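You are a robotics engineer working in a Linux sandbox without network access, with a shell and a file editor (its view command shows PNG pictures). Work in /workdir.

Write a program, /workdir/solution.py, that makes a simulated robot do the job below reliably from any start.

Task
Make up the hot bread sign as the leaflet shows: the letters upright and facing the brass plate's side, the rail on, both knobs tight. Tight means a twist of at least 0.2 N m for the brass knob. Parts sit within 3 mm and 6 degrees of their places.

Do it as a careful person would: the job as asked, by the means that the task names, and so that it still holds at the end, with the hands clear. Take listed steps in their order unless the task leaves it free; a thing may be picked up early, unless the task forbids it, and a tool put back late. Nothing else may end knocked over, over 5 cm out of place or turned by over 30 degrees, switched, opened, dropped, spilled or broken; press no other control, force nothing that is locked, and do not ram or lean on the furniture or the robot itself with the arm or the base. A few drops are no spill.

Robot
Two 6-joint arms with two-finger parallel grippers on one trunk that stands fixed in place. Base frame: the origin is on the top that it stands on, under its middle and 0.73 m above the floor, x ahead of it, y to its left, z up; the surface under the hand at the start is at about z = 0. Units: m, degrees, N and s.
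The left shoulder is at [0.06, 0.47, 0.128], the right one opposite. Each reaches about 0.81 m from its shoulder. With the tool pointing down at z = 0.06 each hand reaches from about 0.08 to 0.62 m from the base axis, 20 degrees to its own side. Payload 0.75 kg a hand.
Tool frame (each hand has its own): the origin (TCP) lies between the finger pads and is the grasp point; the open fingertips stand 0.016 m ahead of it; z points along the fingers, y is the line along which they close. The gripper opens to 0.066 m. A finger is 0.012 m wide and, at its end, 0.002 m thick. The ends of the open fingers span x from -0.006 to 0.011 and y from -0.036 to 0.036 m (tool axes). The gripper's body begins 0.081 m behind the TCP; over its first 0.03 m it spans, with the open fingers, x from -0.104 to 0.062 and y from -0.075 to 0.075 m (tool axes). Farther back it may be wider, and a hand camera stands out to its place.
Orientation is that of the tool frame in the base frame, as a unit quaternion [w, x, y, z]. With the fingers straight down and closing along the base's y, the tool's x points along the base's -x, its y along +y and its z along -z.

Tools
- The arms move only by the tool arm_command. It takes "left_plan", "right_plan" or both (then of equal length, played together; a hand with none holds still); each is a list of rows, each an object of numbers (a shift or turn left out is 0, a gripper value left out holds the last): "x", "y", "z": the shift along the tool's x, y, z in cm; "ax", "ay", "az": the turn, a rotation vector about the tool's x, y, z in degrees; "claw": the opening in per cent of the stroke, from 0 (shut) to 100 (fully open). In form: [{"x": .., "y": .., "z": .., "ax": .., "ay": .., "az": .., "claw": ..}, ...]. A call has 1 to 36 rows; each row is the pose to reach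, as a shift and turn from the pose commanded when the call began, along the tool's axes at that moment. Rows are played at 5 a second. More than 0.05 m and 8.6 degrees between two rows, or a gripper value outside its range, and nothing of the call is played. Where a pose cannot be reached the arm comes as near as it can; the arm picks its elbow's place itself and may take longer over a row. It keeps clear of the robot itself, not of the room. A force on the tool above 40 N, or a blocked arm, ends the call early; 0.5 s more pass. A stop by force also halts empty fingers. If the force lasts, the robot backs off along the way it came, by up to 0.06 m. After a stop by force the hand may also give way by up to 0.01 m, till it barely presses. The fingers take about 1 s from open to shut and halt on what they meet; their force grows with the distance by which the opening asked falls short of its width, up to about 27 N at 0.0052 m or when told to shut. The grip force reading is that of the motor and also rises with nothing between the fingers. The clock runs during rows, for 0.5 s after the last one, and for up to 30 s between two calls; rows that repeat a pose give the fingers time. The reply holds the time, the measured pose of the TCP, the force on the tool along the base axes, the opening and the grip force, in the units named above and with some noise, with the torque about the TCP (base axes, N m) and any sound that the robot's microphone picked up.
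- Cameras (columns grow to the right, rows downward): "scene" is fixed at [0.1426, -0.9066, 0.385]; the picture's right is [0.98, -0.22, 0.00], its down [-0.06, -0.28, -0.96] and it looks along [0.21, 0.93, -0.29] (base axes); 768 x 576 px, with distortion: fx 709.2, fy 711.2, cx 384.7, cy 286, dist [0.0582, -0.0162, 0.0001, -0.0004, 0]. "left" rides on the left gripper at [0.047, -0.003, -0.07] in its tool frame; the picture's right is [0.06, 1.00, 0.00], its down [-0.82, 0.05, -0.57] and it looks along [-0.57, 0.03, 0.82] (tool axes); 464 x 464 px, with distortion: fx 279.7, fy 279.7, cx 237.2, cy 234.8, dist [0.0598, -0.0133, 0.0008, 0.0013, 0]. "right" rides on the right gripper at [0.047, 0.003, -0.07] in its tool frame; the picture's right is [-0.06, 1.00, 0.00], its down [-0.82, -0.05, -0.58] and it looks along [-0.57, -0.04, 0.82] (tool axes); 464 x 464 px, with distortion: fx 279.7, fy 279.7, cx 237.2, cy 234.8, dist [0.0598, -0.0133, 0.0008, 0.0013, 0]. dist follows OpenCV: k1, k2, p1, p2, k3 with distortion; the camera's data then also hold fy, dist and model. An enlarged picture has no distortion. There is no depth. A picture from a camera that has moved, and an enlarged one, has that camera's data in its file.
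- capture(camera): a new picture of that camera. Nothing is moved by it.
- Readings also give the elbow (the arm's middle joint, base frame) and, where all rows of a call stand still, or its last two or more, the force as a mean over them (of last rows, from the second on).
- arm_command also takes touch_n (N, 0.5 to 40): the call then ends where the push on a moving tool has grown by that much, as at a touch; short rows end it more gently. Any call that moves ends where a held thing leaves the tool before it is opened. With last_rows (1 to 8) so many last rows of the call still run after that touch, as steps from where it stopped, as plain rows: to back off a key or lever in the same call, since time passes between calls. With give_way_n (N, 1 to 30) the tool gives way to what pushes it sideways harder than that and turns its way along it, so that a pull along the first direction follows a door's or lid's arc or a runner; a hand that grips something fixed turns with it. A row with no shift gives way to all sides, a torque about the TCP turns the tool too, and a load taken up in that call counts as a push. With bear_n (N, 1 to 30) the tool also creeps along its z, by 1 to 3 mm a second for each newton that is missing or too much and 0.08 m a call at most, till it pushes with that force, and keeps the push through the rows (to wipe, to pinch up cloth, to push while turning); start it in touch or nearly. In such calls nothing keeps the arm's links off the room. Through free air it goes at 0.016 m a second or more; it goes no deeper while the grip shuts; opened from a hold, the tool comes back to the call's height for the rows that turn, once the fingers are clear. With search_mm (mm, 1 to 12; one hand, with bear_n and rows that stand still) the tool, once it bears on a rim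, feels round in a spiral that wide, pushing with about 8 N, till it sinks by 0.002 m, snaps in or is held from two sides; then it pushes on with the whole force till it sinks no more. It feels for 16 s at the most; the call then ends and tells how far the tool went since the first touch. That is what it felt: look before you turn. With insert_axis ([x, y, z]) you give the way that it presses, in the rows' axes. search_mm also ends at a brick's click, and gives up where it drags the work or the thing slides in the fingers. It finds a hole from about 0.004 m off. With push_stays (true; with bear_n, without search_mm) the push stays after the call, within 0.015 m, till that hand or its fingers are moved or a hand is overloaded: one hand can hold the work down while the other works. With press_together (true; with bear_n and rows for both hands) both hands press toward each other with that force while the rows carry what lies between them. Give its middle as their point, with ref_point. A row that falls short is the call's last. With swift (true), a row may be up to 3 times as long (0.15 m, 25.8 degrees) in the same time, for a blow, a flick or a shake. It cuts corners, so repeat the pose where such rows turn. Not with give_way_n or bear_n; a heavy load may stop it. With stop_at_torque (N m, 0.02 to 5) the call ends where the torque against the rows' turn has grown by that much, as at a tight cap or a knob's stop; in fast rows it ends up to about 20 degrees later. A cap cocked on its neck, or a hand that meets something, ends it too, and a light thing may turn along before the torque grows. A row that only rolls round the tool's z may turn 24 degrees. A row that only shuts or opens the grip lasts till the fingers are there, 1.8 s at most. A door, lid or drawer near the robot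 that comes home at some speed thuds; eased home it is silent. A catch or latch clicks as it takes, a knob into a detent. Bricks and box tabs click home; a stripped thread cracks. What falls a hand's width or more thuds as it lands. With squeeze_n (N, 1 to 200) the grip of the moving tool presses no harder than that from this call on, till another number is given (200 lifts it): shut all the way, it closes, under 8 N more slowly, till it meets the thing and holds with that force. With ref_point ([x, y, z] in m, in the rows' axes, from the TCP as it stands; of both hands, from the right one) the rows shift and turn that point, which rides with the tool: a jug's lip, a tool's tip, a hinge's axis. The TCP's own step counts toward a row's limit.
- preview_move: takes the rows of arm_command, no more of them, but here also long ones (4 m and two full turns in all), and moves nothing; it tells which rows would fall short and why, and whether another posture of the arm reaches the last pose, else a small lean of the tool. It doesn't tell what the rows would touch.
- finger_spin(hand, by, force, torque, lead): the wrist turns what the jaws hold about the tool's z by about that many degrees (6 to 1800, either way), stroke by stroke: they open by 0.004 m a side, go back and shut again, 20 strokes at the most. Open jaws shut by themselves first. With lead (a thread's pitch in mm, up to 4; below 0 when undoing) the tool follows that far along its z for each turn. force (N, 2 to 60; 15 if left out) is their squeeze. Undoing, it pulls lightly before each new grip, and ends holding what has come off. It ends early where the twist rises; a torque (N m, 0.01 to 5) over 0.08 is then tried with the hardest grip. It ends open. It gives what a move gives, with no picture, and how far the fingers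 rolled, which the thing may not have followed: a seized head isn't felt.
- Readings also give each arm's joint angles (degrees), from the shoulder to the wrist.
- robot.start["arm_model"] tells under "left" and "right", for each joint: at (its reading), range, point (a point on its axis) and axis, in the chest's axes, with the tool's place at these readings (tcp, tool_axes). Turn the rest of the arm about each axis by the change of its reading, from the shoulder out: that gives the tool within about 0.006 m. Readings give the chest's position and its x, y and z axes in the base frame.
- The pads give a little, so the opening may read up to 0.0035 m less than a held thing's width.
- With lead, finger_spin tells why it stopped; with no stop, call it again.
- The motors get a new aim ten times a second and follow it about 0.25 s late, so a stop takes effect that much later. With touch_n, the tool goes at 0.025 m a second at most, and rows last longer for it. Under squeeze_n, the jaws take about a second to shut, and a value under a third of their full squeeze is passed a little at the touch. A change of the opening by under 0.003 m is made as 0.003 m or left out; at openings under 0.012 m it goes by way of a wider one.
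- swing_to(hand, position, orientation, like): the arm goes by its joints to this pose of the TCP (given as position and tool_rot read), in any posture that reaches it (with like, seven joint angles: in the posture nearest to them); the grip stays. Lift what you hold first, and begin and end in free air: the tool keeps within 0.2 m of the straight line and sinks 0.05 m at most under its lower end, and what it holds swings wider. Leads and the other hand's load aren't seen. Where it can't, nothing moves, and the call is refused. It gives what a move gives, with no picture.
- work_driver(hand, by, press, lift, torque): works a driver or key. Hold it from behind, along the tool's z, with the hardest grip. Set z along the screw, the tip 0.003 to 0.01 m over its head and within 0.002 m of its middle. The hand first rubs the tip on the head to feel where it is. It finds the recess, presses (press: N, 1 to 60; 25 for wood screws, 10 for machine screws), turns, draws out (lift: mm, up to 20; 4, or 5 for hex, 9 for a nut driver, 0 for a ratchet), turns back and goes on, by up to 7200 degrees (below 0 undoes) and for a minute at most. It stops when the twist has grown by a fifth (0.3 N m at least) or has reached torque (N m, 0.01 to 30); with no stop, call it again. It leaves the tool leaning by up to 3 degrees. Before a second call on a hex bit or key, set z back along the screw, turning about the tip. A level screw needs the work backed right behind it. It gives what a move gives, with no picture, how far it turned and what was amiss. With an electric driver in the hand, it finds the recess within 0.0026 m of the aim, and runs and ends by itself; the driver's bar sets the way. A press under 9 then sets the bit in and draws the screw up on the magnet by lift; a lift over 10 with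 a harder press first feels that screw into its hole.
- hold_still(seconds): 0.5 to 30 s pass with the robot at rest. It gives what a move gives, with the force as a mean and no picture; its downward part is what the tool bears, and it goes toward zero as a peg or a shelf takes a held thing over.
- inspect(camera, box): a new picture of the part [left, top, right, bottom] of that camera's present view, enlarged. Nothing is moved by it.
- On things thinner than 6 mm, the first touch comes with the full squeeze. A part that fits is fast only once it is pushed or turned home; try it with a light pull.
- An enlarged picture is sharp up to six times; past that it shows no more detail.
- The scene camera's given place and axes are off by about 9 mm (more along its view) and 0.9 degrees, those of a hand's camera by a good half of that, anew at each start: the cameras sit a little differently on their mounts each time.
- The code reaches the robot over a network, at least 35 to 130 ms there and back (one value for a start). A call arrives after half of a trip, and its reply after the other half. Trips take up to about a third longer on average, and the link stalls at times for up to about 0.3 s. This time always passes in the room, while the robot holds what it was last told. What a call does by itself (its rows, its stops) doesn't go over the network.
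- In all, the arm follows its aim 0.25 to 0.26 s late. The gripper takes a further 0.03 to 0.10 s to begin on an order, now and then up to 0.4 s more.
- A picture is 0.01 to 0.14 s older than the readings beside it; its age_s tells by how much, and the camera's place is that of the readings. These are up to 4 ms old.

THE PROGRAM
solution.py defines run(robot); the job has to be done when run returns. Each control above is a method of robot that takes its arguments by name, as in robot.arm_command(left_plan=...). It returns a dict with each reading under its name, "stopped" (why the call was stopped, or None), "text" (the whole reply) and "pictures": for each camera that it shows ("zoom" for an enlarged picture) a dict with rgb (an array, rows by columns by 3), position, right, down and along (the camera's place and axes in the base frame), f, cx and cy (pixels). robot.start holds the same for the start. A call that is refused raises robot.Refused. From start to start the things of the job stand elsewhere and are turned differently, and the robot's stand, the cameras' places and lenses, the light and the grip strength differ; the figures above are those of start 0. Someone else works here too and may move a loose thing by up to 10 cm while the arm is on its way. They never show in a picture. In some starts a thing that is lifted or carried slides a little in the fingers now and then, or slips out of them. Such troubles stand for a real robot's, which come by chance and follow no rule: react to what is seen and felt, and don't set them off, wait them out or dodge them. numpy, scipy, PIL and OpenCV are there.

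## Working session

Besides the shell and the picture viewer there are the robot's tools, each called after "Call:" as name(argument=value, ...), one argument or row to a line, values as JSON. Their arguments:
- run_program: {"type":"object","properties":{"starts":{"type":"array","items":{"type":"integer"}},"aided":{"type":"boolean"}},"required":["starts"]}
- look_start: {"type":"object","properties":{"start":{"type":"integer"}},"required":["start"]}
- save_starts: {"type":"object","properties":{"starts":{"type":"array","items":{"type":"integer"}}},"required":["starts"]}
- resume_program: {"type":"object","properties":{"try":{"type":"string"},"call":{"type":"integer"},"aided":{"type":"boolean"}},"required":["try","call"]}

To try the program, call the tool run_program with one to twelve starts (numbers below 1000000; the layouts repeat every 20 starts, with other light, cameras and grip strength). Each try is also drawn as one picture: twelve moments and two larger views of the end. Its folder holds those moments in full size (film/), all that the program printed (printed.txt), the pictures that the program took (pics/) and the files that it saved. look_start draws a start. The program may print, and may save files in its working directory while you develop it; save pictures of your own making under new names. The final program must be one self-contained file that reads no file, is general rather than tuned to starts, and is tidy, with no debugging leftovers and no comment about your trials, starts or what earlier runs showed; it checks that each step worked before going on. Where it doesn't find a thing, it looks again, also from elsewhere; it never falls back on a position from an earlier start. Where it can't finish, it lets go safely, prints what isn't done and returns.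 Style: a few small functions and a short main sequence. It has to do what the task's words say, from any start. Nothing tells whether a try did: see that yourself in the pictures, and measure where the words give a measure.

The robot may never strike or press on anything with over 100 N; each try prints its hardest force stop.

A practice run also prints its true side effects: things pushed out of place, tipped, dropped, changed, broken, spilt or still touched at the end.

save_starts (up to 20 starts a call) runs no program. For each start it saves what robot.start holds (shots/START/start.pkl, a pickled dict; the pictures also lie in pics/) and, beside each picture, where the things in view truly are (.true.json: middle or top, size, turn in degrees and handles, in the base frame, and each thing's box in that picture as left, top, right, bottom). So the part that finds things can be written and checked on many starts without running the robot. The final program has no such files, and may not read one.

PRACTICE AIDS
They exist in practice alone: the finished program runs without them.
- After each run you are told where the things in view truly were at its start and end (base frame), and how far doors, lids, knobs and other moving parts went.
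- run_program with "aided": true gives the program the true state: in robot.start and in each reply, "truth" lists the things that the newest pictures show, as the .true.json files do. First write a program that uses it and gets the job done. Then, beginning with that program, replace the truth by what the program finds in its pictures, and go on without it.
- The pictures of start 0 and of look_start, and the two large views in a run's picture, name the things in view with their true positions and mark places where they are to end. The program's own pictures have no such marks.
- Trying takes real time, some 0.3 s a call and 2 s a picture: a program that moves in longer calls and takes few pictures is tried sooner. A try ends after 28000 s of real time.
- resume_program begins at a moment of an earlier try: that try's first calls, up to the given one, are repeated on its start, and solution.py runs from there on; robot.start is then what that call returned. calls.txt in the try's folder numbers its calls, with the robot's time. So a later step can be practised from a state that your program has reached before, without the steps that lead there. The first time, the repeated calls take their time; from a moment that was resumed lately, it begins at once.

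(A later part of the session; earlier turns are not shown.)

```bash
cd /workdir && cat src/p3_arm.py
```

```text
# ---------------------------------------------------------------- arms

STROKE = 0.066
STIFFNESS = np.array([43, 265, 227, 78, 37, 10.4])
PLAY = spread(1, 0.25)


class Arm:
    """One arm: where its tool truly is, and which aims take it to a wanted pose."""

    def __init__(self, side, belief):
        self.side, self.belief = side, belief
        self.offset, self.flex = Unknown(np.zeros(6)), Unknown(np.zeros(6))
        self.stand, self.play, self.mount, self.grip = (Unknown(np.eye(4)) for _ in range(4))
        belief.loosen(self.stand, carried(pose(shoulder(side)), spread(2, 0.3)))
        belief.loosen(self.offset, np.diag(rad([1.3, 1.0, 1.3, 2.5, 2.5, 3.5]) ** 2))
        belief.loosen(self.flex, np.diag(rad([0.01, 0.08, 0.2, 0.5, 0.5, 0.01]) ** 2))
        belief.loosen(self.play, PLAY)
        belief.loosen(self.mount, spread((3.5, 3.5, 7), 0.4))
        self.q = self.width = self.torque = self.aim = self.goal = self.lens = self.load = None
        self.knows_fingers = False
        self.drive, self.trim, self.push = np.zeros(6), np.zeros((2, 6)), np.zeros(3)

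    def pose(self, q=None):
        q = self.q if q is None else q
        bent = q + self.offset.value + self.flex.value * gravity(q)
        return self.stand.value @ forward(self.side, bent) @ self.play.value

    def tip(self):
        """The pose of the part that the hand holds or is about to take; without one, that of the tool."""
        return self.pose() @ self.grip.value

    def joints(self, T):
        """The readings at which the tip truly has this pose."""
        tool = inv(self.stand.value) @ T @ inv(self.play.value @ self.grip.value)
        q = inverse(self.side, tool, STRETCH) - self.offset.value
        return q - self.flex.value * gravity(q)

    def read(self, reply):
        w, x, y, z = reply[self.side + "_tool_rot"]
        q = inverse(self.side, pose(reply[self.side + "_position"], Rotation.from_quat([x, y, z, w]).as_matrix()))
        if self.q is not None:
            self.belief.fade(self.play, np.exp(-norm(q - self.q)), PLAY)
        self.q, self.width = q, reply[self.side + "_width"]
        self.torque = -forward(self.side, q)[:3, 2] @ reply[self.side + "_wrist_torque"]

    def lead(self, q):
        """How far the aim has to lie beyond q to make up for sag and for friction."""
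        load = gravity(q)
        sag = rad([0, 0.17, 0.45, 0, 0, 0]) + rad([0, 0.195, 0, 0.5, 0.8, 0]) * load
        friction = rad([0.13, 0.58, 0.4, 0.14, 0.18, 0.22]) + rad([0, 0.1, 0, 0, 0, 0]) * np.abs(load)
        return friction * self.drive - sag + (self.trim * np.clip([self.drive, -self.drive], 0, 1)).sum(0)

    def aims(self, path, push=(0, 0, 0)):
        """Poses to command so that the joints follow this path while the fingertips come to push so hard (N)."""
        tips = [apply(forward(self.side, self.q + d), (0, 0, 0.04)) for d in np.eye(7, 6) * 1e-5]
        give = (np.array(tips[:6]) - tips[6]) / 1e-5 / STIFFNESS[:, None]
        self.drive, self.goal, out = np.zeros(6), self.q, []
        for q, force in zip(path, np.linspace(self.push, push, len(path) + 1)[1:]):
            self.drive, self.goal, self.push = (self.drive + (q - self.goal) / rad(0.08)).clip(-1, 1), q, force
            out.append(forward(self.side, q + self.lead(q) + give @ force))
        return out

    def learn(self):
        """Corrects the lead by what the last move through free air fell short."""
        short = (self.goal - self.q).clip(-0.01, 0.01)
        self.trim += 0.15 * short * np.array([self.drive > 0.9, self.drive < -0.9])

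    def way(self, T):
        """How far the tool has to go to bring the tip to T, with turns counted in."""
        D = inv(self.pose()) @ T @ inv(self.grip.value)
        return max(norm(D[:3, 3]), 0.2 * norm(rotvec(D)))

    def miss(self, T):
        """How many mm the part is off the pose T just beyond the fingertips, along the axes of T."""
        point = apply(inv(self.grip.value), (0, 0, 0.03))
        return (apply(inv(T) @ self.tip(), point) - point) / MM


def as_row(D, r=None):
    r = rotvec(D) if r is None else r
    return dict(zip(("x", "y", "z", "ax", "ay", "az"), map(float, [*D[:3, 3] * 100, *deg(r)])))


def row_length(D):
    """A move as a multiple of the longest row allowed."""
    only_rolls = np.allclose(D[:3, 2:], np.eye(4)[:3, 2:], atol=1e-9)
    return max(norm(D[:3, 3]) / 0.049, norm(rotvec(D)) / rad(23 if only_rolls else 8.4))


def subdivided(steps):
    """Puts rows in between so that no hand's row is too long; each step holds one pose for each hand."""
    out = []
    for before, after in zip(steps, steps[1:]):
        count = int(max(row_length(inv(A) @ B) for A, B in zip(before, after))) + 1
        out += [[between(A, B, (k + 1) / count) for A, B in zip(before, after)] for k in range(count)]
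    return out


class Rig:
    """Both arms and the calls that move them."""

    def __init__(self, robot, belief):
        self.robot = robot
        self.arms = [Arm(side, belief) for side in SIDE]
        self.call(lambda: robot.start)
        self.anchor(self.arms, 0.55)

    def call(self, control, **arguments):
        try:
            reply = control(**arguments)
        except self.robot.Refused as refusal:
            raise Trouble(f"a call was refused: {refusal}") from None
        for arm in self.arms:
            arm.read(reply)
        return reply

    def anchor(self, arms, stretch=STRETCH):
        """Commands the present poses outright, elbow up: rows count from the commanded pose and their errors add up."""
        for arm in arms:
            q = inverse(arm.side, forward(arm.side, arm.q), stretch)
            arm.aim = arm.aims([q])[0]
            x, y, z, w = Rotation.from_matrix(arm.aim[:3, :3]).as_quat().tolist()
            a, s = deg(q).tolist(), -SIDE[arm.side]
            with suppress(Trouble):
                self.call(self.robot.swing_to, hand=arm.side, position=arm.aim[:3, 3].tolist(),
                          orientation=[w, x, y, z], like=[s * a[0], a[1], 0, a[2] + 90, s * a[3], a[4], s * a[5]])

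    def follow(self, paths, opening=None, push=None, **options):
        """Plays one joint path for each arm given. With push, even a nil one, the hands may be in touch."""
        count = max(map(len, paths.values()))
        aims = [[arm.aim] + arm.aims(path + path[-1:] * (count - len(path)), (0, 0, 0) if push is None else push)
                for arm, path in paths.items()]
        rows = subdivided(list(zip(*aims)))
        claw = {} if opening is None else {"claw": float(100 * opening / STROKE)}
        for k in range(0, len(rows), 36):
            for i, arm in enumerate(paths):
                options[arm.side + "_plan"] = [as_row(inv(arm.aim) @ row[i]) | claw for row in rows[k:k + 36]]
                arm.aim = rows[k:k + 36][-1][i]
            stopped = self.call(self.robot.arm_command, **options)["stopped"]
            if stopped:
                break
        if stopped or any(np.abs(arm.goal - arm.q).max() > rad(6) for arm in paths):
            self.anchor(paths)
            raise Trouble(f"the arm fell short: {stopped}")
        for arm in paths if push is None else ():
            arm.learn()

    def glide(self, goals, step, **options):
        count = int(max(arm.way(T) for arm, T in goals.items()) / (step * MM)) + 1
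        self.follow({arm: [arm.joints(between(arm.tip(), T, (k + 1) / count)) for k in range(count)]
                     for arm, T in goals.items()}, **options)

    def move(self, arms, T, step=20, **options):
        """Takes the tip of each arm straight to T, in rows of so many mm."""
        self.glide(dict.fromkeys(arms, T), step, **options)

    def lift(self, arms, by, step=20, **options):
        self.glide({arm: by @ arm.tip() for arm in arms}, step, **options)

    def back(self, arms, mm, T=None, **options):
        """Draws each hand back along its fingers, from where it is or from where its tip would be at T."""
        self.glide({arm: pose(-mm * MM * arm.pose()[:3, 2]) @ (arm.tip() if T is None else T) for arm in arms},
                   15, **options)

    def sweep(self, arm, T, **options):
        """Takes the tip to T by turning every joint about evenly, without a dip on the way."""
        end = arm.joints(T)
        count = int(norm((end - arm.q) * (1.5, 1.3, 1, 1, 1, 1)) / rad(7)) + 2
        path = np.array([forward(arm.side, q) for q in np.linspace(arm.q, end, count)])
        path[:, 2, 3] = np.linspace(path[0, 2, 3], path[-1, 2, 3], count)
        self.follow({arm: [inverse(arm.side, P) for P in path[1:]]}, **options)
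        self.anchor([arm])

    def clears_body(self, arm, T):
        """Asks whether the tool may go in to T, with a little to spare, without meeting the robot itself."""
        T = between(pose(T[:3, 3]), pose(shoulder(arm.side)), 0.03) @ shift(z=-5) @ pose(r=T[:3, :3])
        before, there = (arm.joints(T @ shift(z=z) @ arm.grip.value) for z in (-150, 0))
        rows, last = [], np.zeros(3)
        for q in (*np.linspace(arm.q, before, 5), there):
            D = inv(arm.aim) @ forward(arm.side, q)
            last = min(rotvec(D), rotvec(D) * (1 - 2 * np.pi / (norm(rotvec(D)) + 1e-9)), key=lambda r: norm(r - last))
            rows.append(as_row(D, last))
        return "fall short" not in self.robot.preview_move(**{arm.side + "_plan": rows})["text"]

    def settle(self, arms, T, within, tries=5):
        """Moves until each tip is within so many mm of T."""
        for _ in range(tries):
            off = [arm for arm in arms if norm(arm.miss(T) / within) > 1 or arm.way(T) > 0.005]
            if off:
                self.move(off, T, step=8)

    def stay(self, arms, push=(0, 0, 0), **options):
        self.follow({arm: [arm.q] * 4 for arm in arms}, push=push, **options)

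    def open(self, arms, opening):
        """Works the fingers alone."""
        rows = [{"claw": float(100 * opening / STROKE)}] * 4
        self.call(self.robot.arm_command, **{arm.side + "_plan": rows for arm in arms})

    def roll(self, arm, degrees):
        """Rolls the wrist alone."""
        rows = [{"az": float(a)} for a in np.linspace(0, degrees, int(abs(degrees) / 23.5) + 2)[1:]]
        arm.aim = arm.aim @ turn(z=degrees)
        stopped = self.call(self.robot.arm_command, **{arm.side + "_plan": rows})["stopped"]
        if stopped:
            self.anchor([arm])
            raise Trouble(f"the wrist was stopped: {stopped}")
```

```bash
cd /workdir && cat src/p4_world.py
```

```text
# ---------------------------------------------------------------- the things on the table

ANY_YAW = range(0, 360, 30)


def holds_of(grips):
    """One-handed holds. A hold gives, for each hand, the tool's pose in the part's frame."""
    return [{side: grip} for grip in grips for side in SIDE]


def rail_grips(xs, rolls=(0, 90, 180, 270), ends=(0, 180)):
    """Grips from these sides of the rail, straight or tilted, with the lowest corner of the fingertips at x."""
    return [turn(z=end) @ shift(z=8) @ turn(x=roll) @ downward(x, 0, -5.5, 0, tilt) @ shift(-9, 0, -16)
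            for x, roll, end, tilt in product(xs, rolls, ends, (0, 30))]


def pinches(z, sides, yaws, beyond, tilts=(0,)):
    """Grips from these sides of a small part, with the fingertips so many mm beyond the point z on its axis."""
    return [shift(z=z) @ side @ downward(0, 0, 0, yaw, tilt) @ shift(-3.7, 0, beyond - 16)
            for side, yaw, tilt in product(sides, yaws, tilts)]


class Thing:
    """Something on the table (no holder), in another thing or in a hand.

    It is sought as a patch (length, width and height above the table) of its tint (hue, the hue's spread,
    saturation). Its rests are the poses in which it may lie there, leaning by so many degrees. Its flips look the
    same but for a mark on one face; marked() rates a picture of that face, above 1 where the mark is there.
    A small part that has gone astray may also lie in one of its tumbles, askew or on top of something.
    """
    name, shape, lean, flips, tumbles = "robot", FIXTURES, 0.05, [], []
    least_share, oriented, astray = 0.65, True, False

    def __init__(self):
        self.holder, self.place, self.last_pose, self.failed_holds = None, Unknown(None), None, []

    def pose(self):
        return self.holder.pose() @ self.place.value if self.holder else self.place.value

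    def centre(self):
        return apply(self.pose(), self.shape.middle)

    def root(self):
        return self.holder if isinstance(self.holder, Thing) else self

    def known(self):
        return self.root().place.value is not None

    def stances(self, place):
        return [place @ rest for rest in self.rests + (self.tumbles if self.astray else [])]

    def slack(self, mm, degrees):
        """The covariance of its pose where it lies on the table, shifted and turned by about so much."""
        return spread((mm, mm, 0.2 + rad(self.lean) * self.shape.size[0] / 4 / MM), (self.lean, self.lean, degrees))


class Base(Thing):
    name, shape, tint, patch = "base", BASE, (30, 12, 0.32), (424, 80, 22)
    rests = flips = [turn(), turn(z=180)]
    face, face_size, oriented = shift(0, -38, 14.5), (170, 26), False

    def stances(self, place):
        """Once its front is known, it may be pushed about but is not turned round."""
        return [T for T in super().stances(place) if not self.oriented or T[:3, 0] @ self.last_pose[:3, 0] > 0]

    def marked(self, rgb):
        red, green, blue = np.log(rgb + 6).T
        yellow = 2 * green - red - blue
        return (np.median(yellow[70:-70, 14:-14]) - np.median(yellow[np.r_[:20, -20:0], 14:-14])) / 0.15


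class Rack(Thing):
    name, shape, tint, patch = "letter rack", RACK, (54, 8, 0.39), (150, 122, 22)
    rests, least_share = RACK.lying(*(turn(z=yaw) for yaw in range(0, 360, 90))), 0.76


class Rest(Thing):
    name, shape, tint, patch = "rail rest", REST, (54, 8, 0.39), (260, 72, 6)
    rests = REST.lying(turn())


class Leaflet(Thing):
    name, shape, tint, patch = "leaflet", LEAFLET, (42, 20, 0.17), (290, 40, 141)
    rests, lean, least_share = [turn(z=yaw) @ shift(-50, -80) for yaw in (0, 180)], 1, 0.52


class Part(Thing):
    """A thing that goes into one of its seats in the base.

    From its hover above the seat's mouth it is aimed to within its aim; it is in once it has sunk by its depth,
    less its leeway (all in mm). A touch on the way may shift it in the fingers by its looseness.
    """
    lift, hover, aim, looseness = shift(z=60), 25, 0.6, None
    seats, handovers, dragging_holds = [], [], []

    def righting_holds(self):
        return holds_of(first for first, _ in self.handovers)

    def plucking_holds(self):
        return []


class Tile(Part):
    name, shape, tint, patch = "tile", TILE, (72, 22, 0.09), (58, 32, 8)
    rests, lean, least_share = TILE.lying(turn()), 2, 0.86
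    tumbles = TILE.lying(*(turn(z=yaw) @ side for yaw in range(0, 180, 45)
                           for side in (turn(), turn(x=90), turn(y=90))))
    # Off the middle, a fingertip cannot wedge between the strokes of the raised letter.
    seating_holds = holds_of(downward(0, 0, 50.5, yaw, tilt) @ shift(x) for yaw in (0, 180)
                             for tilt, x in ((0, 1.3), (12, -5), (22, -3)))
    holds = seating_holds + holds_of(downward(0, 0, z, yaw + flip, tilt) @ shift(-3) for flip in (0, 180)
                                     for z, yaw, tilt in ((48, 0, -22), (58, 90, 0)))
    handovers = list(product(pinches(22, [turn(x=90), turn(x=-90)], (90, 270), 2)
                             + pinches(18, [turn(y=90), turn(y=-90), turn(y=180)], (0, 180), 2),
                             [downward(0, 0, 50.5, yaw) @ shift(1.3) for yaw in (0, 180)]))
    hover, aim, depth, leeway = 55, 0.45, BASE_TOP - SLOT_FLOOR, 5
    looseness = spread((0.3, 0.2, 0.5), (0.7, 1, 0.3))
    flips = [over @ turn(z=yaw) for over in (turn(), shift(z=58) @ turn(x=180)) for yaw in (0, 180)]
    face, face_size, letter = shift(0, -4, 32), (32, 44), None

    def plucking_holds(self):
        return holds_of(grip for z in (10, 48) for grip in pinches(z, [turn(x=90), turn(x=-90)], (90, 270), 0, (-30, 30)))

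    def marked(self, rgb):
        return letter_likeness(rgb, self.letter) / 0.7


class Rail(Part):
    name, shape, tint, patch = "rail", RAIL, (34, 12, 0.36), (416, 28, 20)
    rests = RAIL.lying(turn(), turn(x=90)) + [shift(z=REST_TOP)]
    seating_holds = [{side: turn(z=yaw + 90 * SIDE[side]) @ downward(-x, 0, 18.5, 0) for side, x in zip(SIDE, xs)}
                     for yaw in (90, 270) for xs in product((152, 176, 194), repeat=2)]
    holds = seating_holds + holds_of(rail_grips([-4], [0]))
    dragging_holds = holds_of(rail_grips([-190, -140, 140, 190]))
    handovers = [(grip, turn(z=end) @ downward(18, 0, 18.5, yaw)) for end, yaw in product((0, 180), repeat=2)
                 for grip in rail_grips([-24], (90, 180, 270), [end])]
    lift, depth, leeway = shift(-40, 0, 120), POST_TIP - POST_SHOULDER, 2.5
    seats = [shift(z=POST_SHOULDER + 0.5) @ turn(z=yaw) for yaw in (0, 180)]
    flips, face, face_size, oriented = [turn(), shift(z=16) @ turn(x=180)], turn(x=90), (100, 30), False

    def marked(self, rgb):
        profile = np.log(rgb + 6).mean((1, 2))
        return np.abs(profile[4:] + profile[:-4] - 2 * profile[2:-2])[13:-13].max() / 0.25


class Knob(Part):
    name, shape, tint, patch = "knob", KNOB, (74, 7, 0.6), (24, 24, 14)
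    rests, least_share = KNOB.lying(turn()), 0.72
    tumbles = KNOB.lying(*(turn(z=yaw) @ turn(x=roll) for roll, step in ((75, 45), (155, 90)) for yaw in range(0, 360, step)))
    seating_holds = holds_of(downward(0, 0, 18, yaw) @ shift(x=-3) for yaw in ANY_YAW)
    turning_holds = holds_of(downward(0, 0, 19.5, yaw) for yaw in ANY_YAW)
    holds = seating_holds + holds_of(downward(0, 0, 14, yaw, tilt) @ shift(z=-7)
                                     for tilt, step in ((25, 30), (-20, 15), (-36, 10)) for yaw in range(0, 360, step))
    handovers = list(product(pinches(14, [turn(x=roll) for roll in (-90, -150, 180)], (90, 270), 5),
                             pinches(14, [turn()], (0, 180), 5)))
    depth, leeway, looseness = 5.5, 2, spread((0.3, 0.2, 0.5), (0.7, 3, 0.3))

    def plucking_holds(self):
        return holds_of(pinches(13, [pose(r=self.pose()[:3, :3].T)], range(0, 360, 20), 7, (0, -20, 20, -36, 36)))


PUSHED, SLIPPED = spread((8, 8, 0), (0, 0, 3)), spread((3, 0.7, 5), (2, 9, 2))
ASKEW = spread((0, 0, 15), 15)


class World:
    """What is known about the things, and the looking that keeps it true."""

    def __init__(self, robot):
        self.belief = Belief()
        self.rig = Rig(robot, self.belief)
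        self.base, self.rail, self.rest, self.leaflet = Base(), Rail(), Rest(), Leaflet()
        self.racks, self.knobs, self.tiles = [Rack(), Rack()], [Knob(), Knob()], [Tile() for _ in range(12)]
        self.things = [Thing(), self.base, self.rail, self.rest, self.leaflet, *self.racks, *self.knobs, *self.tiles]
        self.put(self.things[0], None, np.eye(4))
        for tile, (rack, seat) in zip(self.tiles, product(self.racks, RACK_SEATS)):
            self.put(tile, rack, shift(*seat))

    def poses(self, but=None):
        return {thing: thing.pose() for thing in self.things if thing.known() and thing is not but}

    def hidden(self, point, eye, but=None):
        return any(thing.shape.hides(apply(inv(T), [point]), apply(inv(T), eye)) for thing, T in self.poses(but).items())

    def put(self, thing, holder, place, cov=None):
        """Notes a thing's place; without cov it counts as exact."""
        self.belief.fix(thing.place)
        thing.holder, thing.place = holder, Unknown(place)
        if cov is not None:
            self.doubt(thing, cov)

    def lose(self, thing):
        thing.last_pose, thing.astray = thing.pose(), bool(thing.tumbles)
        thing.oriented &= thing is self.base or not thing.flips
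        self.put(thing, None, None)

    def doubt(self, thing, cov):
        """Allows for a move along the holder's axes; in a hand, turns are about the grasp point."""
        place = thing.place.value
        frame = inv(place) if isinstance(thing.holder, Arm) else pose(thing.shape.middle, place[:3, :3].T)
        self.belief.loosen(thing.place, carried(frame, cov))

    def look(self, arm, box=None):
        """A new picture, or an enlarged part of one; its camera() gives the best guess of where it was taken."""
        if box:
            view = View(self.rig.robot.inspect(camera=arm.side, box=box)["pictures"]["zoom"])
        else:
            view = View(self.rig.robot.capture(camera=arm.side)["pictures"][arm.side])
        if arm.lens is None:
            arm.lens = inv(forward(arm.side, arm.q)) @ view.reading
        q = arm.q = inverse(arm.side, view.reading @ inv(arm.lens))
        view.arm, view.camera = arm, lambda: arm.pose(q) @ arm.lens @ arm.mount.value
        if not arm.knows_fingers:
            fit, accept = self.measure(view, lambda: inv(arm.lens @ arm.mount.value), lambda T: finger_edges(arm.width))
            if fit.share > 0.7:
                accept()
                arm.knows_fingers = True
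        if arm.load:
            arm.load.holder, arm.load.place = arm, arm.grip
        for hand in self.rig.arms:
            palm = [] if hand is arm else [np.multiply(corners, MM) for corners in PALM_PARTS]
            offers_part = hand.load and apply(inv(hand.pose()), view.camera()[:3, 3])[2] > 0.06
            for corners in [] if offers_part else [finger_corners(hand.width, s) for s in (-1, 1)] + palm:
                view.blank(view.clear, inv(view.camera()) @ hand.pose(), corners)
        return view

    def outline(self, thing, T):
        """The edge samples that a camera sees of a thing, in its frame: with its tiles, from afar with the rail too."""
        eye, out = inv(T)[:3, 3], []
        frames = {other: inv(thing.pose()) @ P for other, P in self.poses().items()}
        for part in [thing] + [p for p in self.tiles + [self.rail] * int(eye[2] > 0.25) if p.holder is thing]:
            E = part.shape.edges.copy()
            E[:, :15] = (E[:, :15].reshape(-1, 3) @ frames[part][:3, :3].T).reshape(-1, 15)
            E[:, POINT] += frames[part][:3, 3]
            a, b = (((eye - E[:, POINT]) * E[:, face]).sum(1) > 0 for face in (FACE_A, FACE_B))
            out.append(E[a != b])
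        E = np.vstack(out)
        for other, frame in frames.items():
            E = E[~other.shape.hides(apply(inv(frame), E[:, POINT]), apply(inv(frame), eye))]
        return E

    def measure(self, view, model, outline, scatter=None):
        """Fits the pose that model() foretells. Gives the fit and a function that takes it into the belief."""
        J, prior = self.belief.slope(model), model()
        cov = J @ self.belief.cov @ J.T + 1e-12 * np.eye(6)
        scatter = cov if scatter is None else carried(prior, scatter)
        fit = view.search(outline, prior, cov, scatter)
        return fit, lambda trust=1: self.belief.correct(model, J, twist(fit.x) @ prior, trust * fit.information)

    def fit(self, view, thing, scatter=None):
        return self.measure(view, lambda: inv(view.camera()) @ thing.pose(), lambda T: self.outline(thing, T), scatter)

    def sees(self, view, thing):
        """Fits a thing in a fresh picture. Where it fits clearly better some way off, it has moved."""
        least = min(0.5, thing.least_share - 0.15)
        fit, accept = self.fit(view, thing)
        if fit.count and fit.share < 0.85:
            undo = self.belief.checkpoint()
            self.doubt(thing.root(), SLIPPED if isinstance(thing.holder, Arm) else PUSHED)
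            wide, accept_wide = self.fit(view, thing)
            if merit(wide) > max(merit(fit), least) + 0.08 and evidence(wide) > evidence(fit) + 5:
                fit, accept = wide, accept_wide
            else:
                undo()
        if merit(fit) >= least:
            accept()
        return merit(fit) >= least
```

```bash
cd /workdir && cat src/p5_plan.py src/p6_find.py
```

```text
# ---------------------------------------------------------------- planning

LIMITS = rad([(-115, -85, -88, -150, -95, -165), (115, 66, 80, 150, 120, 165)])


def excess(value, easy, most):
    """A cost that is nil up to the easy value, one at the most that will do and endless beyond."""
    part = np.maximum((value - easy) / (most - easy), 0)
    return np.where(part > 1, np.inf, part**2)


def span(part, grip):
    """The part's width between the fingers."""
    return round(float(part.shape.size[np.abs(grip[:3, 1]).argmax()]), 3)


def opening_for(part, grip):
    return min(span(part, grip) + 0.018, 0.038)


def clearance(shape, T, obstacles):
    gaps = [0.05]
    for other, place in obstacles.items():
        D = inv(place) @ T
        if norm(apply(D, shape.middle) - other.shape.middle) < (norm(shape.size) + norm(other.shape.size)) / 2:
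            gaps += [other.shape.gaps(apply(D, shape.points)).min(), shape.gaps(apply(inv(D), other.shape.points)).min()]
    return min(gaps)


def strain(side, T, obstacles, opening=STROKE, lift=np.eye(4)):
    """How awkward a tool pose is; endless where it is out of reach or too near something."""
    cost = excess(max(norm(wrist(side, T)), norm(wrist(side, lift @ T))), 0.51, 0.572)
    cost += excess(apply(T, PALM)[:, 2].min(), 0.03, 0.008) + 6 * (1 + T[2, 2])
    if cost < np.inf:
        cost += excess(inverse(side, T), 0.6 * LIMITS, LIMITS).sum()
    if cost < np.inf:
        cost += excess(clearance(hand_shape(opening), T, obstacles), 0.02, 0.0015)
    return float(cost)


def effort(part, hold, T, obstacles):
    """The strain of holding a part at T."""
    return sum(strain(side, T @ grip, obstacles, opening_for(part, grip), part.lift) for side, grip in hold.items())


def picking_effort(world, part, hold, obstacles):
    """The effort of a hold where the part lies. Holds that have failed, or that leave the fingers little play, count more."""
    cost = effort(part, hold, part.pose(), obstacles) + sum(hold is failed for failed in part.failed_holds)
    cost += 3 * any(span(part, grip) > 0.03 for grip in hold.values())
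    for arm in world.rig.arms:
        near = cost < np.inf and arm.side in hold and norm(part.centre() - shoulder(arm.side)) < 0.26
        if near and not world.rig.clears_body(arm, part.pose() @ hold[arm.side]):
            return np.inf
    return cost


def free_spots(part, obstacles, rests):
    """Poses on the table between the arms in which the part may be put down, each with a cost."""
    spots = []
    places = np.array(list(product(range(90, 440, 15), range(-150, 151, 15), [0]))) * MM
    far = np.max([norm(places - shoulder(side), axis=1) for side in SIDE], axis=0)
    for yaw, rest in product(ANY_YAW, rests):
        T = turn(z=yaw) @ rest
        points = places[:, None] + apply(T, part.shape.points[::3])
        room = np.min([other.shape.gaps(apply(inv(P), points)).min(1) for other, P in obstacles.items()], axis=0)
        costs = excess(room, 0.04, 0.008) + 2 * far
        for _ in range(6):
            k = costs.argmin()
            spots.append((costs[k], pose(places[k]) @ T))
            costs[norm(places - places[k], axis=1) < 0.04] = np.inf
    return spots


def cheapest(options, extra):
    """Of options that begin with a cost, the best one once extra(option) is added to that; None if none will do."""
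    best, least = None, np.inf
    for option in sorted(options, key=lambda option: option[0]):
        cost = option[0] + extra(option) if option[0] < least else np.inf
        if cost < least:
            best, least = (cost, *option[1:]), cost
    return best


def ways_to(part, holds, goals, obstacles):
    """For each hold that gets the part to one of the goals: the cost, the hold and the best goal."""
    found = [(hold, cheapest(goals, lambda goal: effort(part, hold, goal[1], obstacles))) for hold in holds]
    return [(goal[0], hold, goal[1]) for hold, goal in found if goal]


def route(world, part):
    """How to hold the part and where to take it next: to one of its seats, or else to a stop on the way there."""
    obstacles = world.poses(but=part)
    ways = ways_to(part, part.seating_holds, [(0, world.base.pose() @ seat) for seat in part.seats], obstacles)
    for stops in range(3):
        way = cheapest(ways, lambda way: picking_effort(world, part, way[1], obstacles))
        if way:
            return way[1], way[2], stops
        onward = [(cost, T, cheapest(ways, lambda way: effort(part, way[1], T, obstacles)))
                  for cost, T in free_spots(part, obstacles, part.rests[:1]) if cost < np.inf]
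        ways = ways_to(part, part.holds, [(cost + way[0], T) for cost, T, way in onward if way], obstacles)
    return None


def meeting(world, part):
    """How one hand picks up a part that is not upright, how the other takes it over, and where."""
    obstacles, options = world.poses(but=part), []
    places = [shift(x, 0, 235) @ turn(x=roll) @ turn(z=yaw)
              for x, roll, yaw in product((250, 290), (-90, -45, 45, 90), range(0, 360, 90 if part.tumbles else 180))]
    for (first, second), (giver, taker) in product(part.handovers * int(part.pose()[2, 2] < 0.8), permutations(SIDE)):
        cost = picking_effort(world, part, {giver: first}, obstacles)
        options += [(cost, {giver: first}, {taker: second}, T) for T in places]
    best = cheapest(options, lambda option: effort(part, option[1] | option[2], option[3], obstacles))
    return best and best[1:]


def slide(world, part):
    """How to hold a part that is hemmed in, and where to slide it along the table so that it can be lifted."""
    obstacles, start, goals = world.poses(but=part), part.pose(), []
    least = min(clearance(part.shape, start, obstacles), 0.008) - 0.002
    holds = part.holds + part.righting_holds()
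    for along, across in product(range(-180, 181, 60), (-60, -15, 0, 15, 60)):
        T = pose(apply(turn(z=heading(start)), (along * MM, across * MM, 0))) @ start
        gaps = [clearance(part.shape, between(start, T, k / 6), obstacles) for k in range(1, 7)]
        if min(gaps) > least and part.centre()[2] < 0.02:
            goals.append((min(effort(part, hold, T, obstacles) for hold in holds) - 20 * np.mean(gaps), T))
    ways = ways_to(part, part.dragging_holds, goals, obstacles)
    best = cheapest(ways, lambda way: picking_effort(world, part, way[1], obstacles))
    return best and best[1:]


def way_out(world, part):
    """How to lift a small part out of a tight place, however it lies."""
    obstacles = world.poses(but=part)
    best = cheapest([(0, hold) for hold in part.plucking_holds()],
                    lambda option: picking_effort(world, part, option[1], obstacles))
    return best and best[1:]


# ---------------------------------------------------------------- getting about

def raised(arm, T):
    """The tip pose T, lifted as far as it takes to pass over everything and drawn in to stay within reach."""
    tool = T @ inv(arm.grip.value)
    tool[2, 3] = max(tool[2, 3], 0.15 if isinstance(arm.load, Knob) else 0.195)
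    return forward(arm.side, inverse(arm.side, tool, 0.57)) @ arm.grip.value


def fly(rig, arm, T, **options):
    if arm.way(raised(arm, arm.tip())) > 0.02:
        rig.move([arm], raised(arm, arm.tip()), step=25)
    rig.sweep(arm, raised(arm, T), **options)


def park(rig, but=()):
    for arm in rig.arms:
        T = downward(260, 490 * SIDE[arm.side], 300, 0) @ arm.grip.value
        if arm not in but and arm.way(T) > 0.05:
            fly(rig, arm, T)


def gaze(world, point, yaws, arms=None, height=400, slants=range(6, 60, 10), off_axis=16, cost=lambda eye: 0):
    """Takes a picture of a point, looking toward one of the yaws at one of the slants; None if no hand can."""
    obstacles, options = {thing: T for thing, T in world.poses().items() if not isinstance(thing.holder, Arm)}, []
    for arm, yaw, slant in product(arms or world.rig.arms, yaws, slants):
        eye = pose((*point[:2], height * MM)) @ turn(z=yaw) @ shift(x=(point[2] / MM - height) * np.tan(rad(slant)))
        T = eye @ downward(0, 0, 0, 0, slant - off_axis) @ shift(-47, 0, 70)
        options.append((cost(eye[:3, 3]) + arm.way(T @ arm.grip.value), arm, T))
    best = cheapest(options, lambda option: strain(option[1].side, option[2], obstacles))
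    if best is None:
        return None
    _, arm, T = best
    park(world.rig, but=[arm])
    fly(world.rig, arm, T @ arm.grip.value, opening=None if arm.load else STROKE)
    return world.look(arm)


# ---------------------------------------------------------------- finding things

CELL = 4
TABLE = np.stack(np.meshgrid(np.arange(-100, 760, CELL), np.arange(-900, 900, CELL), 0, indexing="ij"), -1)[:, :, 0] * MM
LOOKOUTS = [(260, 60, 0), (260, 400, 0), (480, 380, 0), (480, 80, -15), (60, 230, -75), (330, 60, -90),
            (380, 520, -75), (450, 250, -75), (200, 330, 60), (150, 0, -30), (430, 700, 30), (150, 720, 70)]


def patch_filter(length, width, yaw):
    """Weights that reward a patch of this size and fine its colour round about."""
    reach = int(np.hypot(length, width) / 2 / CELL) + 6
    x, y = np.mgrid[-reach:reach + 1, -reach:reach + 1] * CELL
    c, s = np.cos(rad(yaw)), np.sin(rad(yaw))
    outside = np.maximum(np.abs(c * x + s * y) - length / 2, np.abs(c * y - s * x) - width / 2)
    inner, ring = outside < 0, (outside > 6) & (outside < 18)
    return (inner / inner.sum() - 0.7 * ring / ring.sum()).astype(np.float32)


def sightings(world, view, thing):
    """The few places where a picture most clearly shows a patch of the thing's size and tint."""
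    (length, width, height), (hue, hue_spread, saturation) = thing.patch, thing.tint
    hues, saturations = view.tints()
    likeness = np.exp(-0.5 * ((hues - hue) / hue_spread) ** 2 - 2 * np.log(saturations / saturation) ** 2)
    into_camera = inv(view.camera())
    for other, T in world.poses().items():
        if isinstance(other, (type(thing), Leaflet)) or other is world.base and not thing.astray:
            view.blank(likeness, into_camera @ T, other.shape.points)
    pixels = view.project(into_camera @ shift(z=height), TABLE.reshape(-1, 3)).reshape(*TABLE.shape[:2], 2)
    top = cv2.remap((likeness - 0.15) * view.clear, pixels.astype(np.float32), None, cv2.INTER_LINEAR)
    yaws = np.linspace(0, 180, length // 7, endpoint=False)
    scores = np.array([cv2.filter2D(top, -1, patch_filter(length, width, yaw), borderType=cv2.BORDER_CONSTANT)
                       for yaw in yaws])
    best, side = scores.max(0), length // CELL // 2 * 2 + 1
    peaks = np.argwhere((best > 0.2) & (best == cv2.dilate(best, np.ones((min(side, 21),) * 2))))
    return [pose(TABLE[i, j]) @ turn(z=yaws[scores[:, i, j].argmax()])
            for i, j in sorted(peaks, key=lambda peak: -best[tuple(peak)])[:3]]


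def lay(world, thing, T, views):
    """Puts a thing near T and fits it in each picture in turn: twice and warily, where it may lie anyhow."""
    world.put(thing, None, T, thing.slack(30, 10) + ASKEW * thing.astray)
    fits, scatter = [], spread((max(5, 30 * thing.shape.size[0]), 5, 5 if thing.astray else 0.01), (0.01, 0.01, 4))
    for view in views * (1 + thing.astray):
        fit, accept = world.fit(view, thing, None if fits else scatter)
        accept(0.02 if thing.astray else 1)
        fits.append(fit)
    return fits[-len(views):]


def recognise(world, thing, stances, views, allowance=0.0):
    """Tries each way in which the thing may lie. The best one is kept if two or more pictures bear it out."""
    undo, others, trials = world.belief.checkpoint(), world.poses(), []
    for T in stances:
        fits = lay(world, thing, T, views)
        shares = [fit.share * (fit.count > 30) + allowance for fit in fits]
        whole = max(v.shows(v.project(inv(v.camera()) @ thing.pose(), thing.shape.points)).mean() for v in views) > 0.7
        good = min(shares) > thing.least_share - 0.1 and (len(views) == 1 or whole and max(shares) > thing.least_share)
        free = thing.astray or clearance(thing.shape, thing.pose(), others) > -0.006
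        trials.append((sum(evidence(fit, 0.5) for fit in fits), good and free, T))
        undo()
        world.put(thing, None, None)
    _, good, T = max(trials, key=lambda trial: trial[0])
    if good and len(views) > 1:
        lay(world, thing, T, views)
    return good


def apart(eye, views, enough):
    return sum(excess(norm(eye - view.camera()[:3, 3]), enough, 0.12) for view in views)


def spot(world, view, thing):
    """Seeks a thing in a picture. It counts as found once a second one, best taken from broadside, agrees."""

    def cost(eye):
        return apart(eye, [view], 0.18) + 10 * thing.shape.size[0] * abs(apply(inv(place), eye)[0])

    def lies_at(places, *views):
        return any(recognise(world, thing, thing.stances(T), views) for T in places)

    for place in sightings(world, view, thing) + [thing.last_pose] * thing.astray:
        if lies_at([place], view):
            second = gaze(world, apply(place, (0, 0, thing.patch[2] * MM)), ANY_YAW, cost=cost)
            if second and (lies_at([place], view, second) or lies_at(sightings(world, second, thing), second, view)):
                return


def find(world, things):
    """Looks over the table from one lookout after another until all of the things are found."""
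    lookouts = [(thing.last_pose[:3, 3] * (1, 1, 0), ANY_YAW, None) for thing in things
                if not thing.known() and thing.last_pose is not None]
    for batch, arm in product((LOOKOUTS[:4], LOOKOUTS[4:]), world.rig.arms):
        s = SIDE[arm.side]
        lookouts += [((x * MM, s * y * MM, 0), [s * yaw + d for d in (-20, 0, 20)], [arm]) for x, y, yaw in batch]
    for lookout in lookouts:
        missing = [thing for thing in things if not thing.known()]
        view = gaze(world, *lookout) if missing else None
        for thing in missing if view else ():
            spot(world, view, thing)


def calibrate(world, arm):
    """Looks at the base from three sides, which shows up the errors of the arm's readings."""
    s, seen = SIDE[arm.side], 0
    for offset, yaw, height in ((0.05, 0, 340), (0.1, -90, 280), (0.12, -165, 280)):
        view = gaze(world, world.base.centre() + (0, s * offset, 0), [s * yaw + d for d in (-15, 0, 15)], [arm], height)
        seen += bool(view and world.sees(view, world.base))
    if not seen:
        raise Trouble(f"the {arm.side} camera does not see the base")


def enlarged(world, view, point, width):
    """A new picture of so many mm round a point in the view."""
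    into_camera, most = inv(view.camera()), min(view.clear.shape)
    half = min(most, width * MM * view.focal[0] / apply(into_camera, point)[2]) / 2
    centre = view.project(into_camera, [point])[0].clip(half, most - half)
    return world.look(view.arm, [int(value) for value in (*centre - half, *centre + half)])


def examine(world, part):
    """Looks closely from three sides at how a small part has come to lie."""
    centre, views = part.centre(), []
    for _ in range(3):
        view = gaze(world, centre, ANY_YAW, height=280, slants=(20, 30, 40), off_axis=28,
                    cost=lambda eye: 3 * apart(eye, views, 0.3) + 5 * world.hidden(centre, eye, but=part))
        if view:
            world.sees(view, world.base)
            views.append(enlarged(world, view, centre, 170))
    long_axis = part.pose()[:3, 0 if abs(part.pose()[2, 2]) > 0.9 else 2]
    world.lose(part)
    stances = [pose((0, 0, max(0, centre[2] - apply(T, part.shape.middle)[2]))) @ T
               for T in part.stances(pose((*centre[:2], 0), (0, 0, np.arctan2(long_axis[1], long_axis[0]))))]
    if len(views) < 2 or not recognise(world, part, stances, views, allowance=0.08):
        raise Trouble(f"cannot tell how the {part.name} lies")
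    part.astray = False


def close_up(world, thing, face, width):
    """An enlarged picture of a face, which looks toward its -y; None if it cannot be seen."""
    normal, middle = -face[:3, 1], apply(face, (0, -0.002, 0))

    def cost(eye):
        facing = normal @ (eye - middle) / norm(eye - middle)
        return np.inf if world.hidden(middle, eye) else 2 * excess(facing, 0.75, 0.35)

    yaws = [heading(face) + side + d for side in (90, 270) for d in (-40, -20, 0, 20, 40)]
    view = gaze(world, middle, yaws, height=280, slants=(30, 38, 46), off_axis=33, cost=cost)
    return enlarged(world, view, middle, 1.2 * width) if view and world.sees(view, thing) else None


def squared_up(view, face, size):
    """A face as if seen from the front, at two pixels a mm."""
    z, x = np.mgrid[size[1]:-size[1]:-1, -size[0]:size[0]] * 0.5 * MM
    pixels = view.project(inv(view.camera()) @ face, np.c_[x.ravel(), np.zeros(x.size), z.ravel()])
    return view.colours(pixels.reshape(*x.shape, 2))


def orient(world, thing):
    """Settles which way round a thing lies. Where no face in sight has the mark, a hidden one has."""
    ratings = []
    for flip in thing.flips:
        view = close_up(world, thing, thing.pose() @ flip @ thing.face, thing.face_size[0])
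        ratings.append(thing.marked(squared_up(view, thing.pose() @ flip @ thing.face, thing.face_size)) if view else 1)
    if max(ratings) < 1:
        raise Trouble(f"cannot tell which way round the {thing.name} lies")
    world.put(thing, None, thing.pose() @ thing.flips[np.argmax(ratings)], thing.slack(1, 0.3))
    thing.oriented = ratings.count(max(ratings)) == 1


def locate(world, things):
    """Finds those of the things whose places are not known, and which way round they lie."""
    find(world, things)
    for thing in things:
        if not thing.known():
            raise Trouble(f"the {thing.name} is nowhere to be seen")
        if thing.astray:
            examine(world, thing)
        if not thing.oriented:
            orient(world, thing)


def letter_likeness(rgb, letter):
    """How well a picture of a tile's face agrees with a letter, up to 1."""
    ink = np.zeros((320, 224), np.uint8)
    cv2.polylines(ink, [np.reshape(line, (-1, 2)) * (8, -8) + (112, 188) for line in STROKES[letter]], False, 255, 34)
    grey = cv2.GaussianBlur(rgb.mean(2), (0, 0), 0.8) + 1
    dark = 1 - grey / cv2.morphologyEx(grey, cv2.MORPH_CLOSE, np.ones((21, 21)))
    ink = cv2.resize(ink, None, fx=0.25, fy=0.25, interpolation=cv2.INTER_AREA)
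    return cv2.matchTemplate(dark, ink.astype(np.float32), cv2.TM_CCOEFF_NORMED).max()


def read_letter(view, tile):
    rgb = squared_up(view, tile.pose() @ tile.face, tile.face_size)
    likeness, letter = max((letter_likeness(rgb, letter), letter) for letter in STROKES)
    return letter if likeness > 0.75 else None


def read_rack(world, rack):
    """Reads the tiles in a rack, from other sides too where one is unclear."""
    for aside in (0, 25, -25):
        unread = [tile for tile in world.tiles if tile.holder is rack and not tile.letter]
        view = close_up(world, rack, rack.pose() @ shift(z=52) @ turn(z=aside), 150) if unread else None
        for tile in unread if view else ():
            tile.letter = read_letter(view, tile)
```

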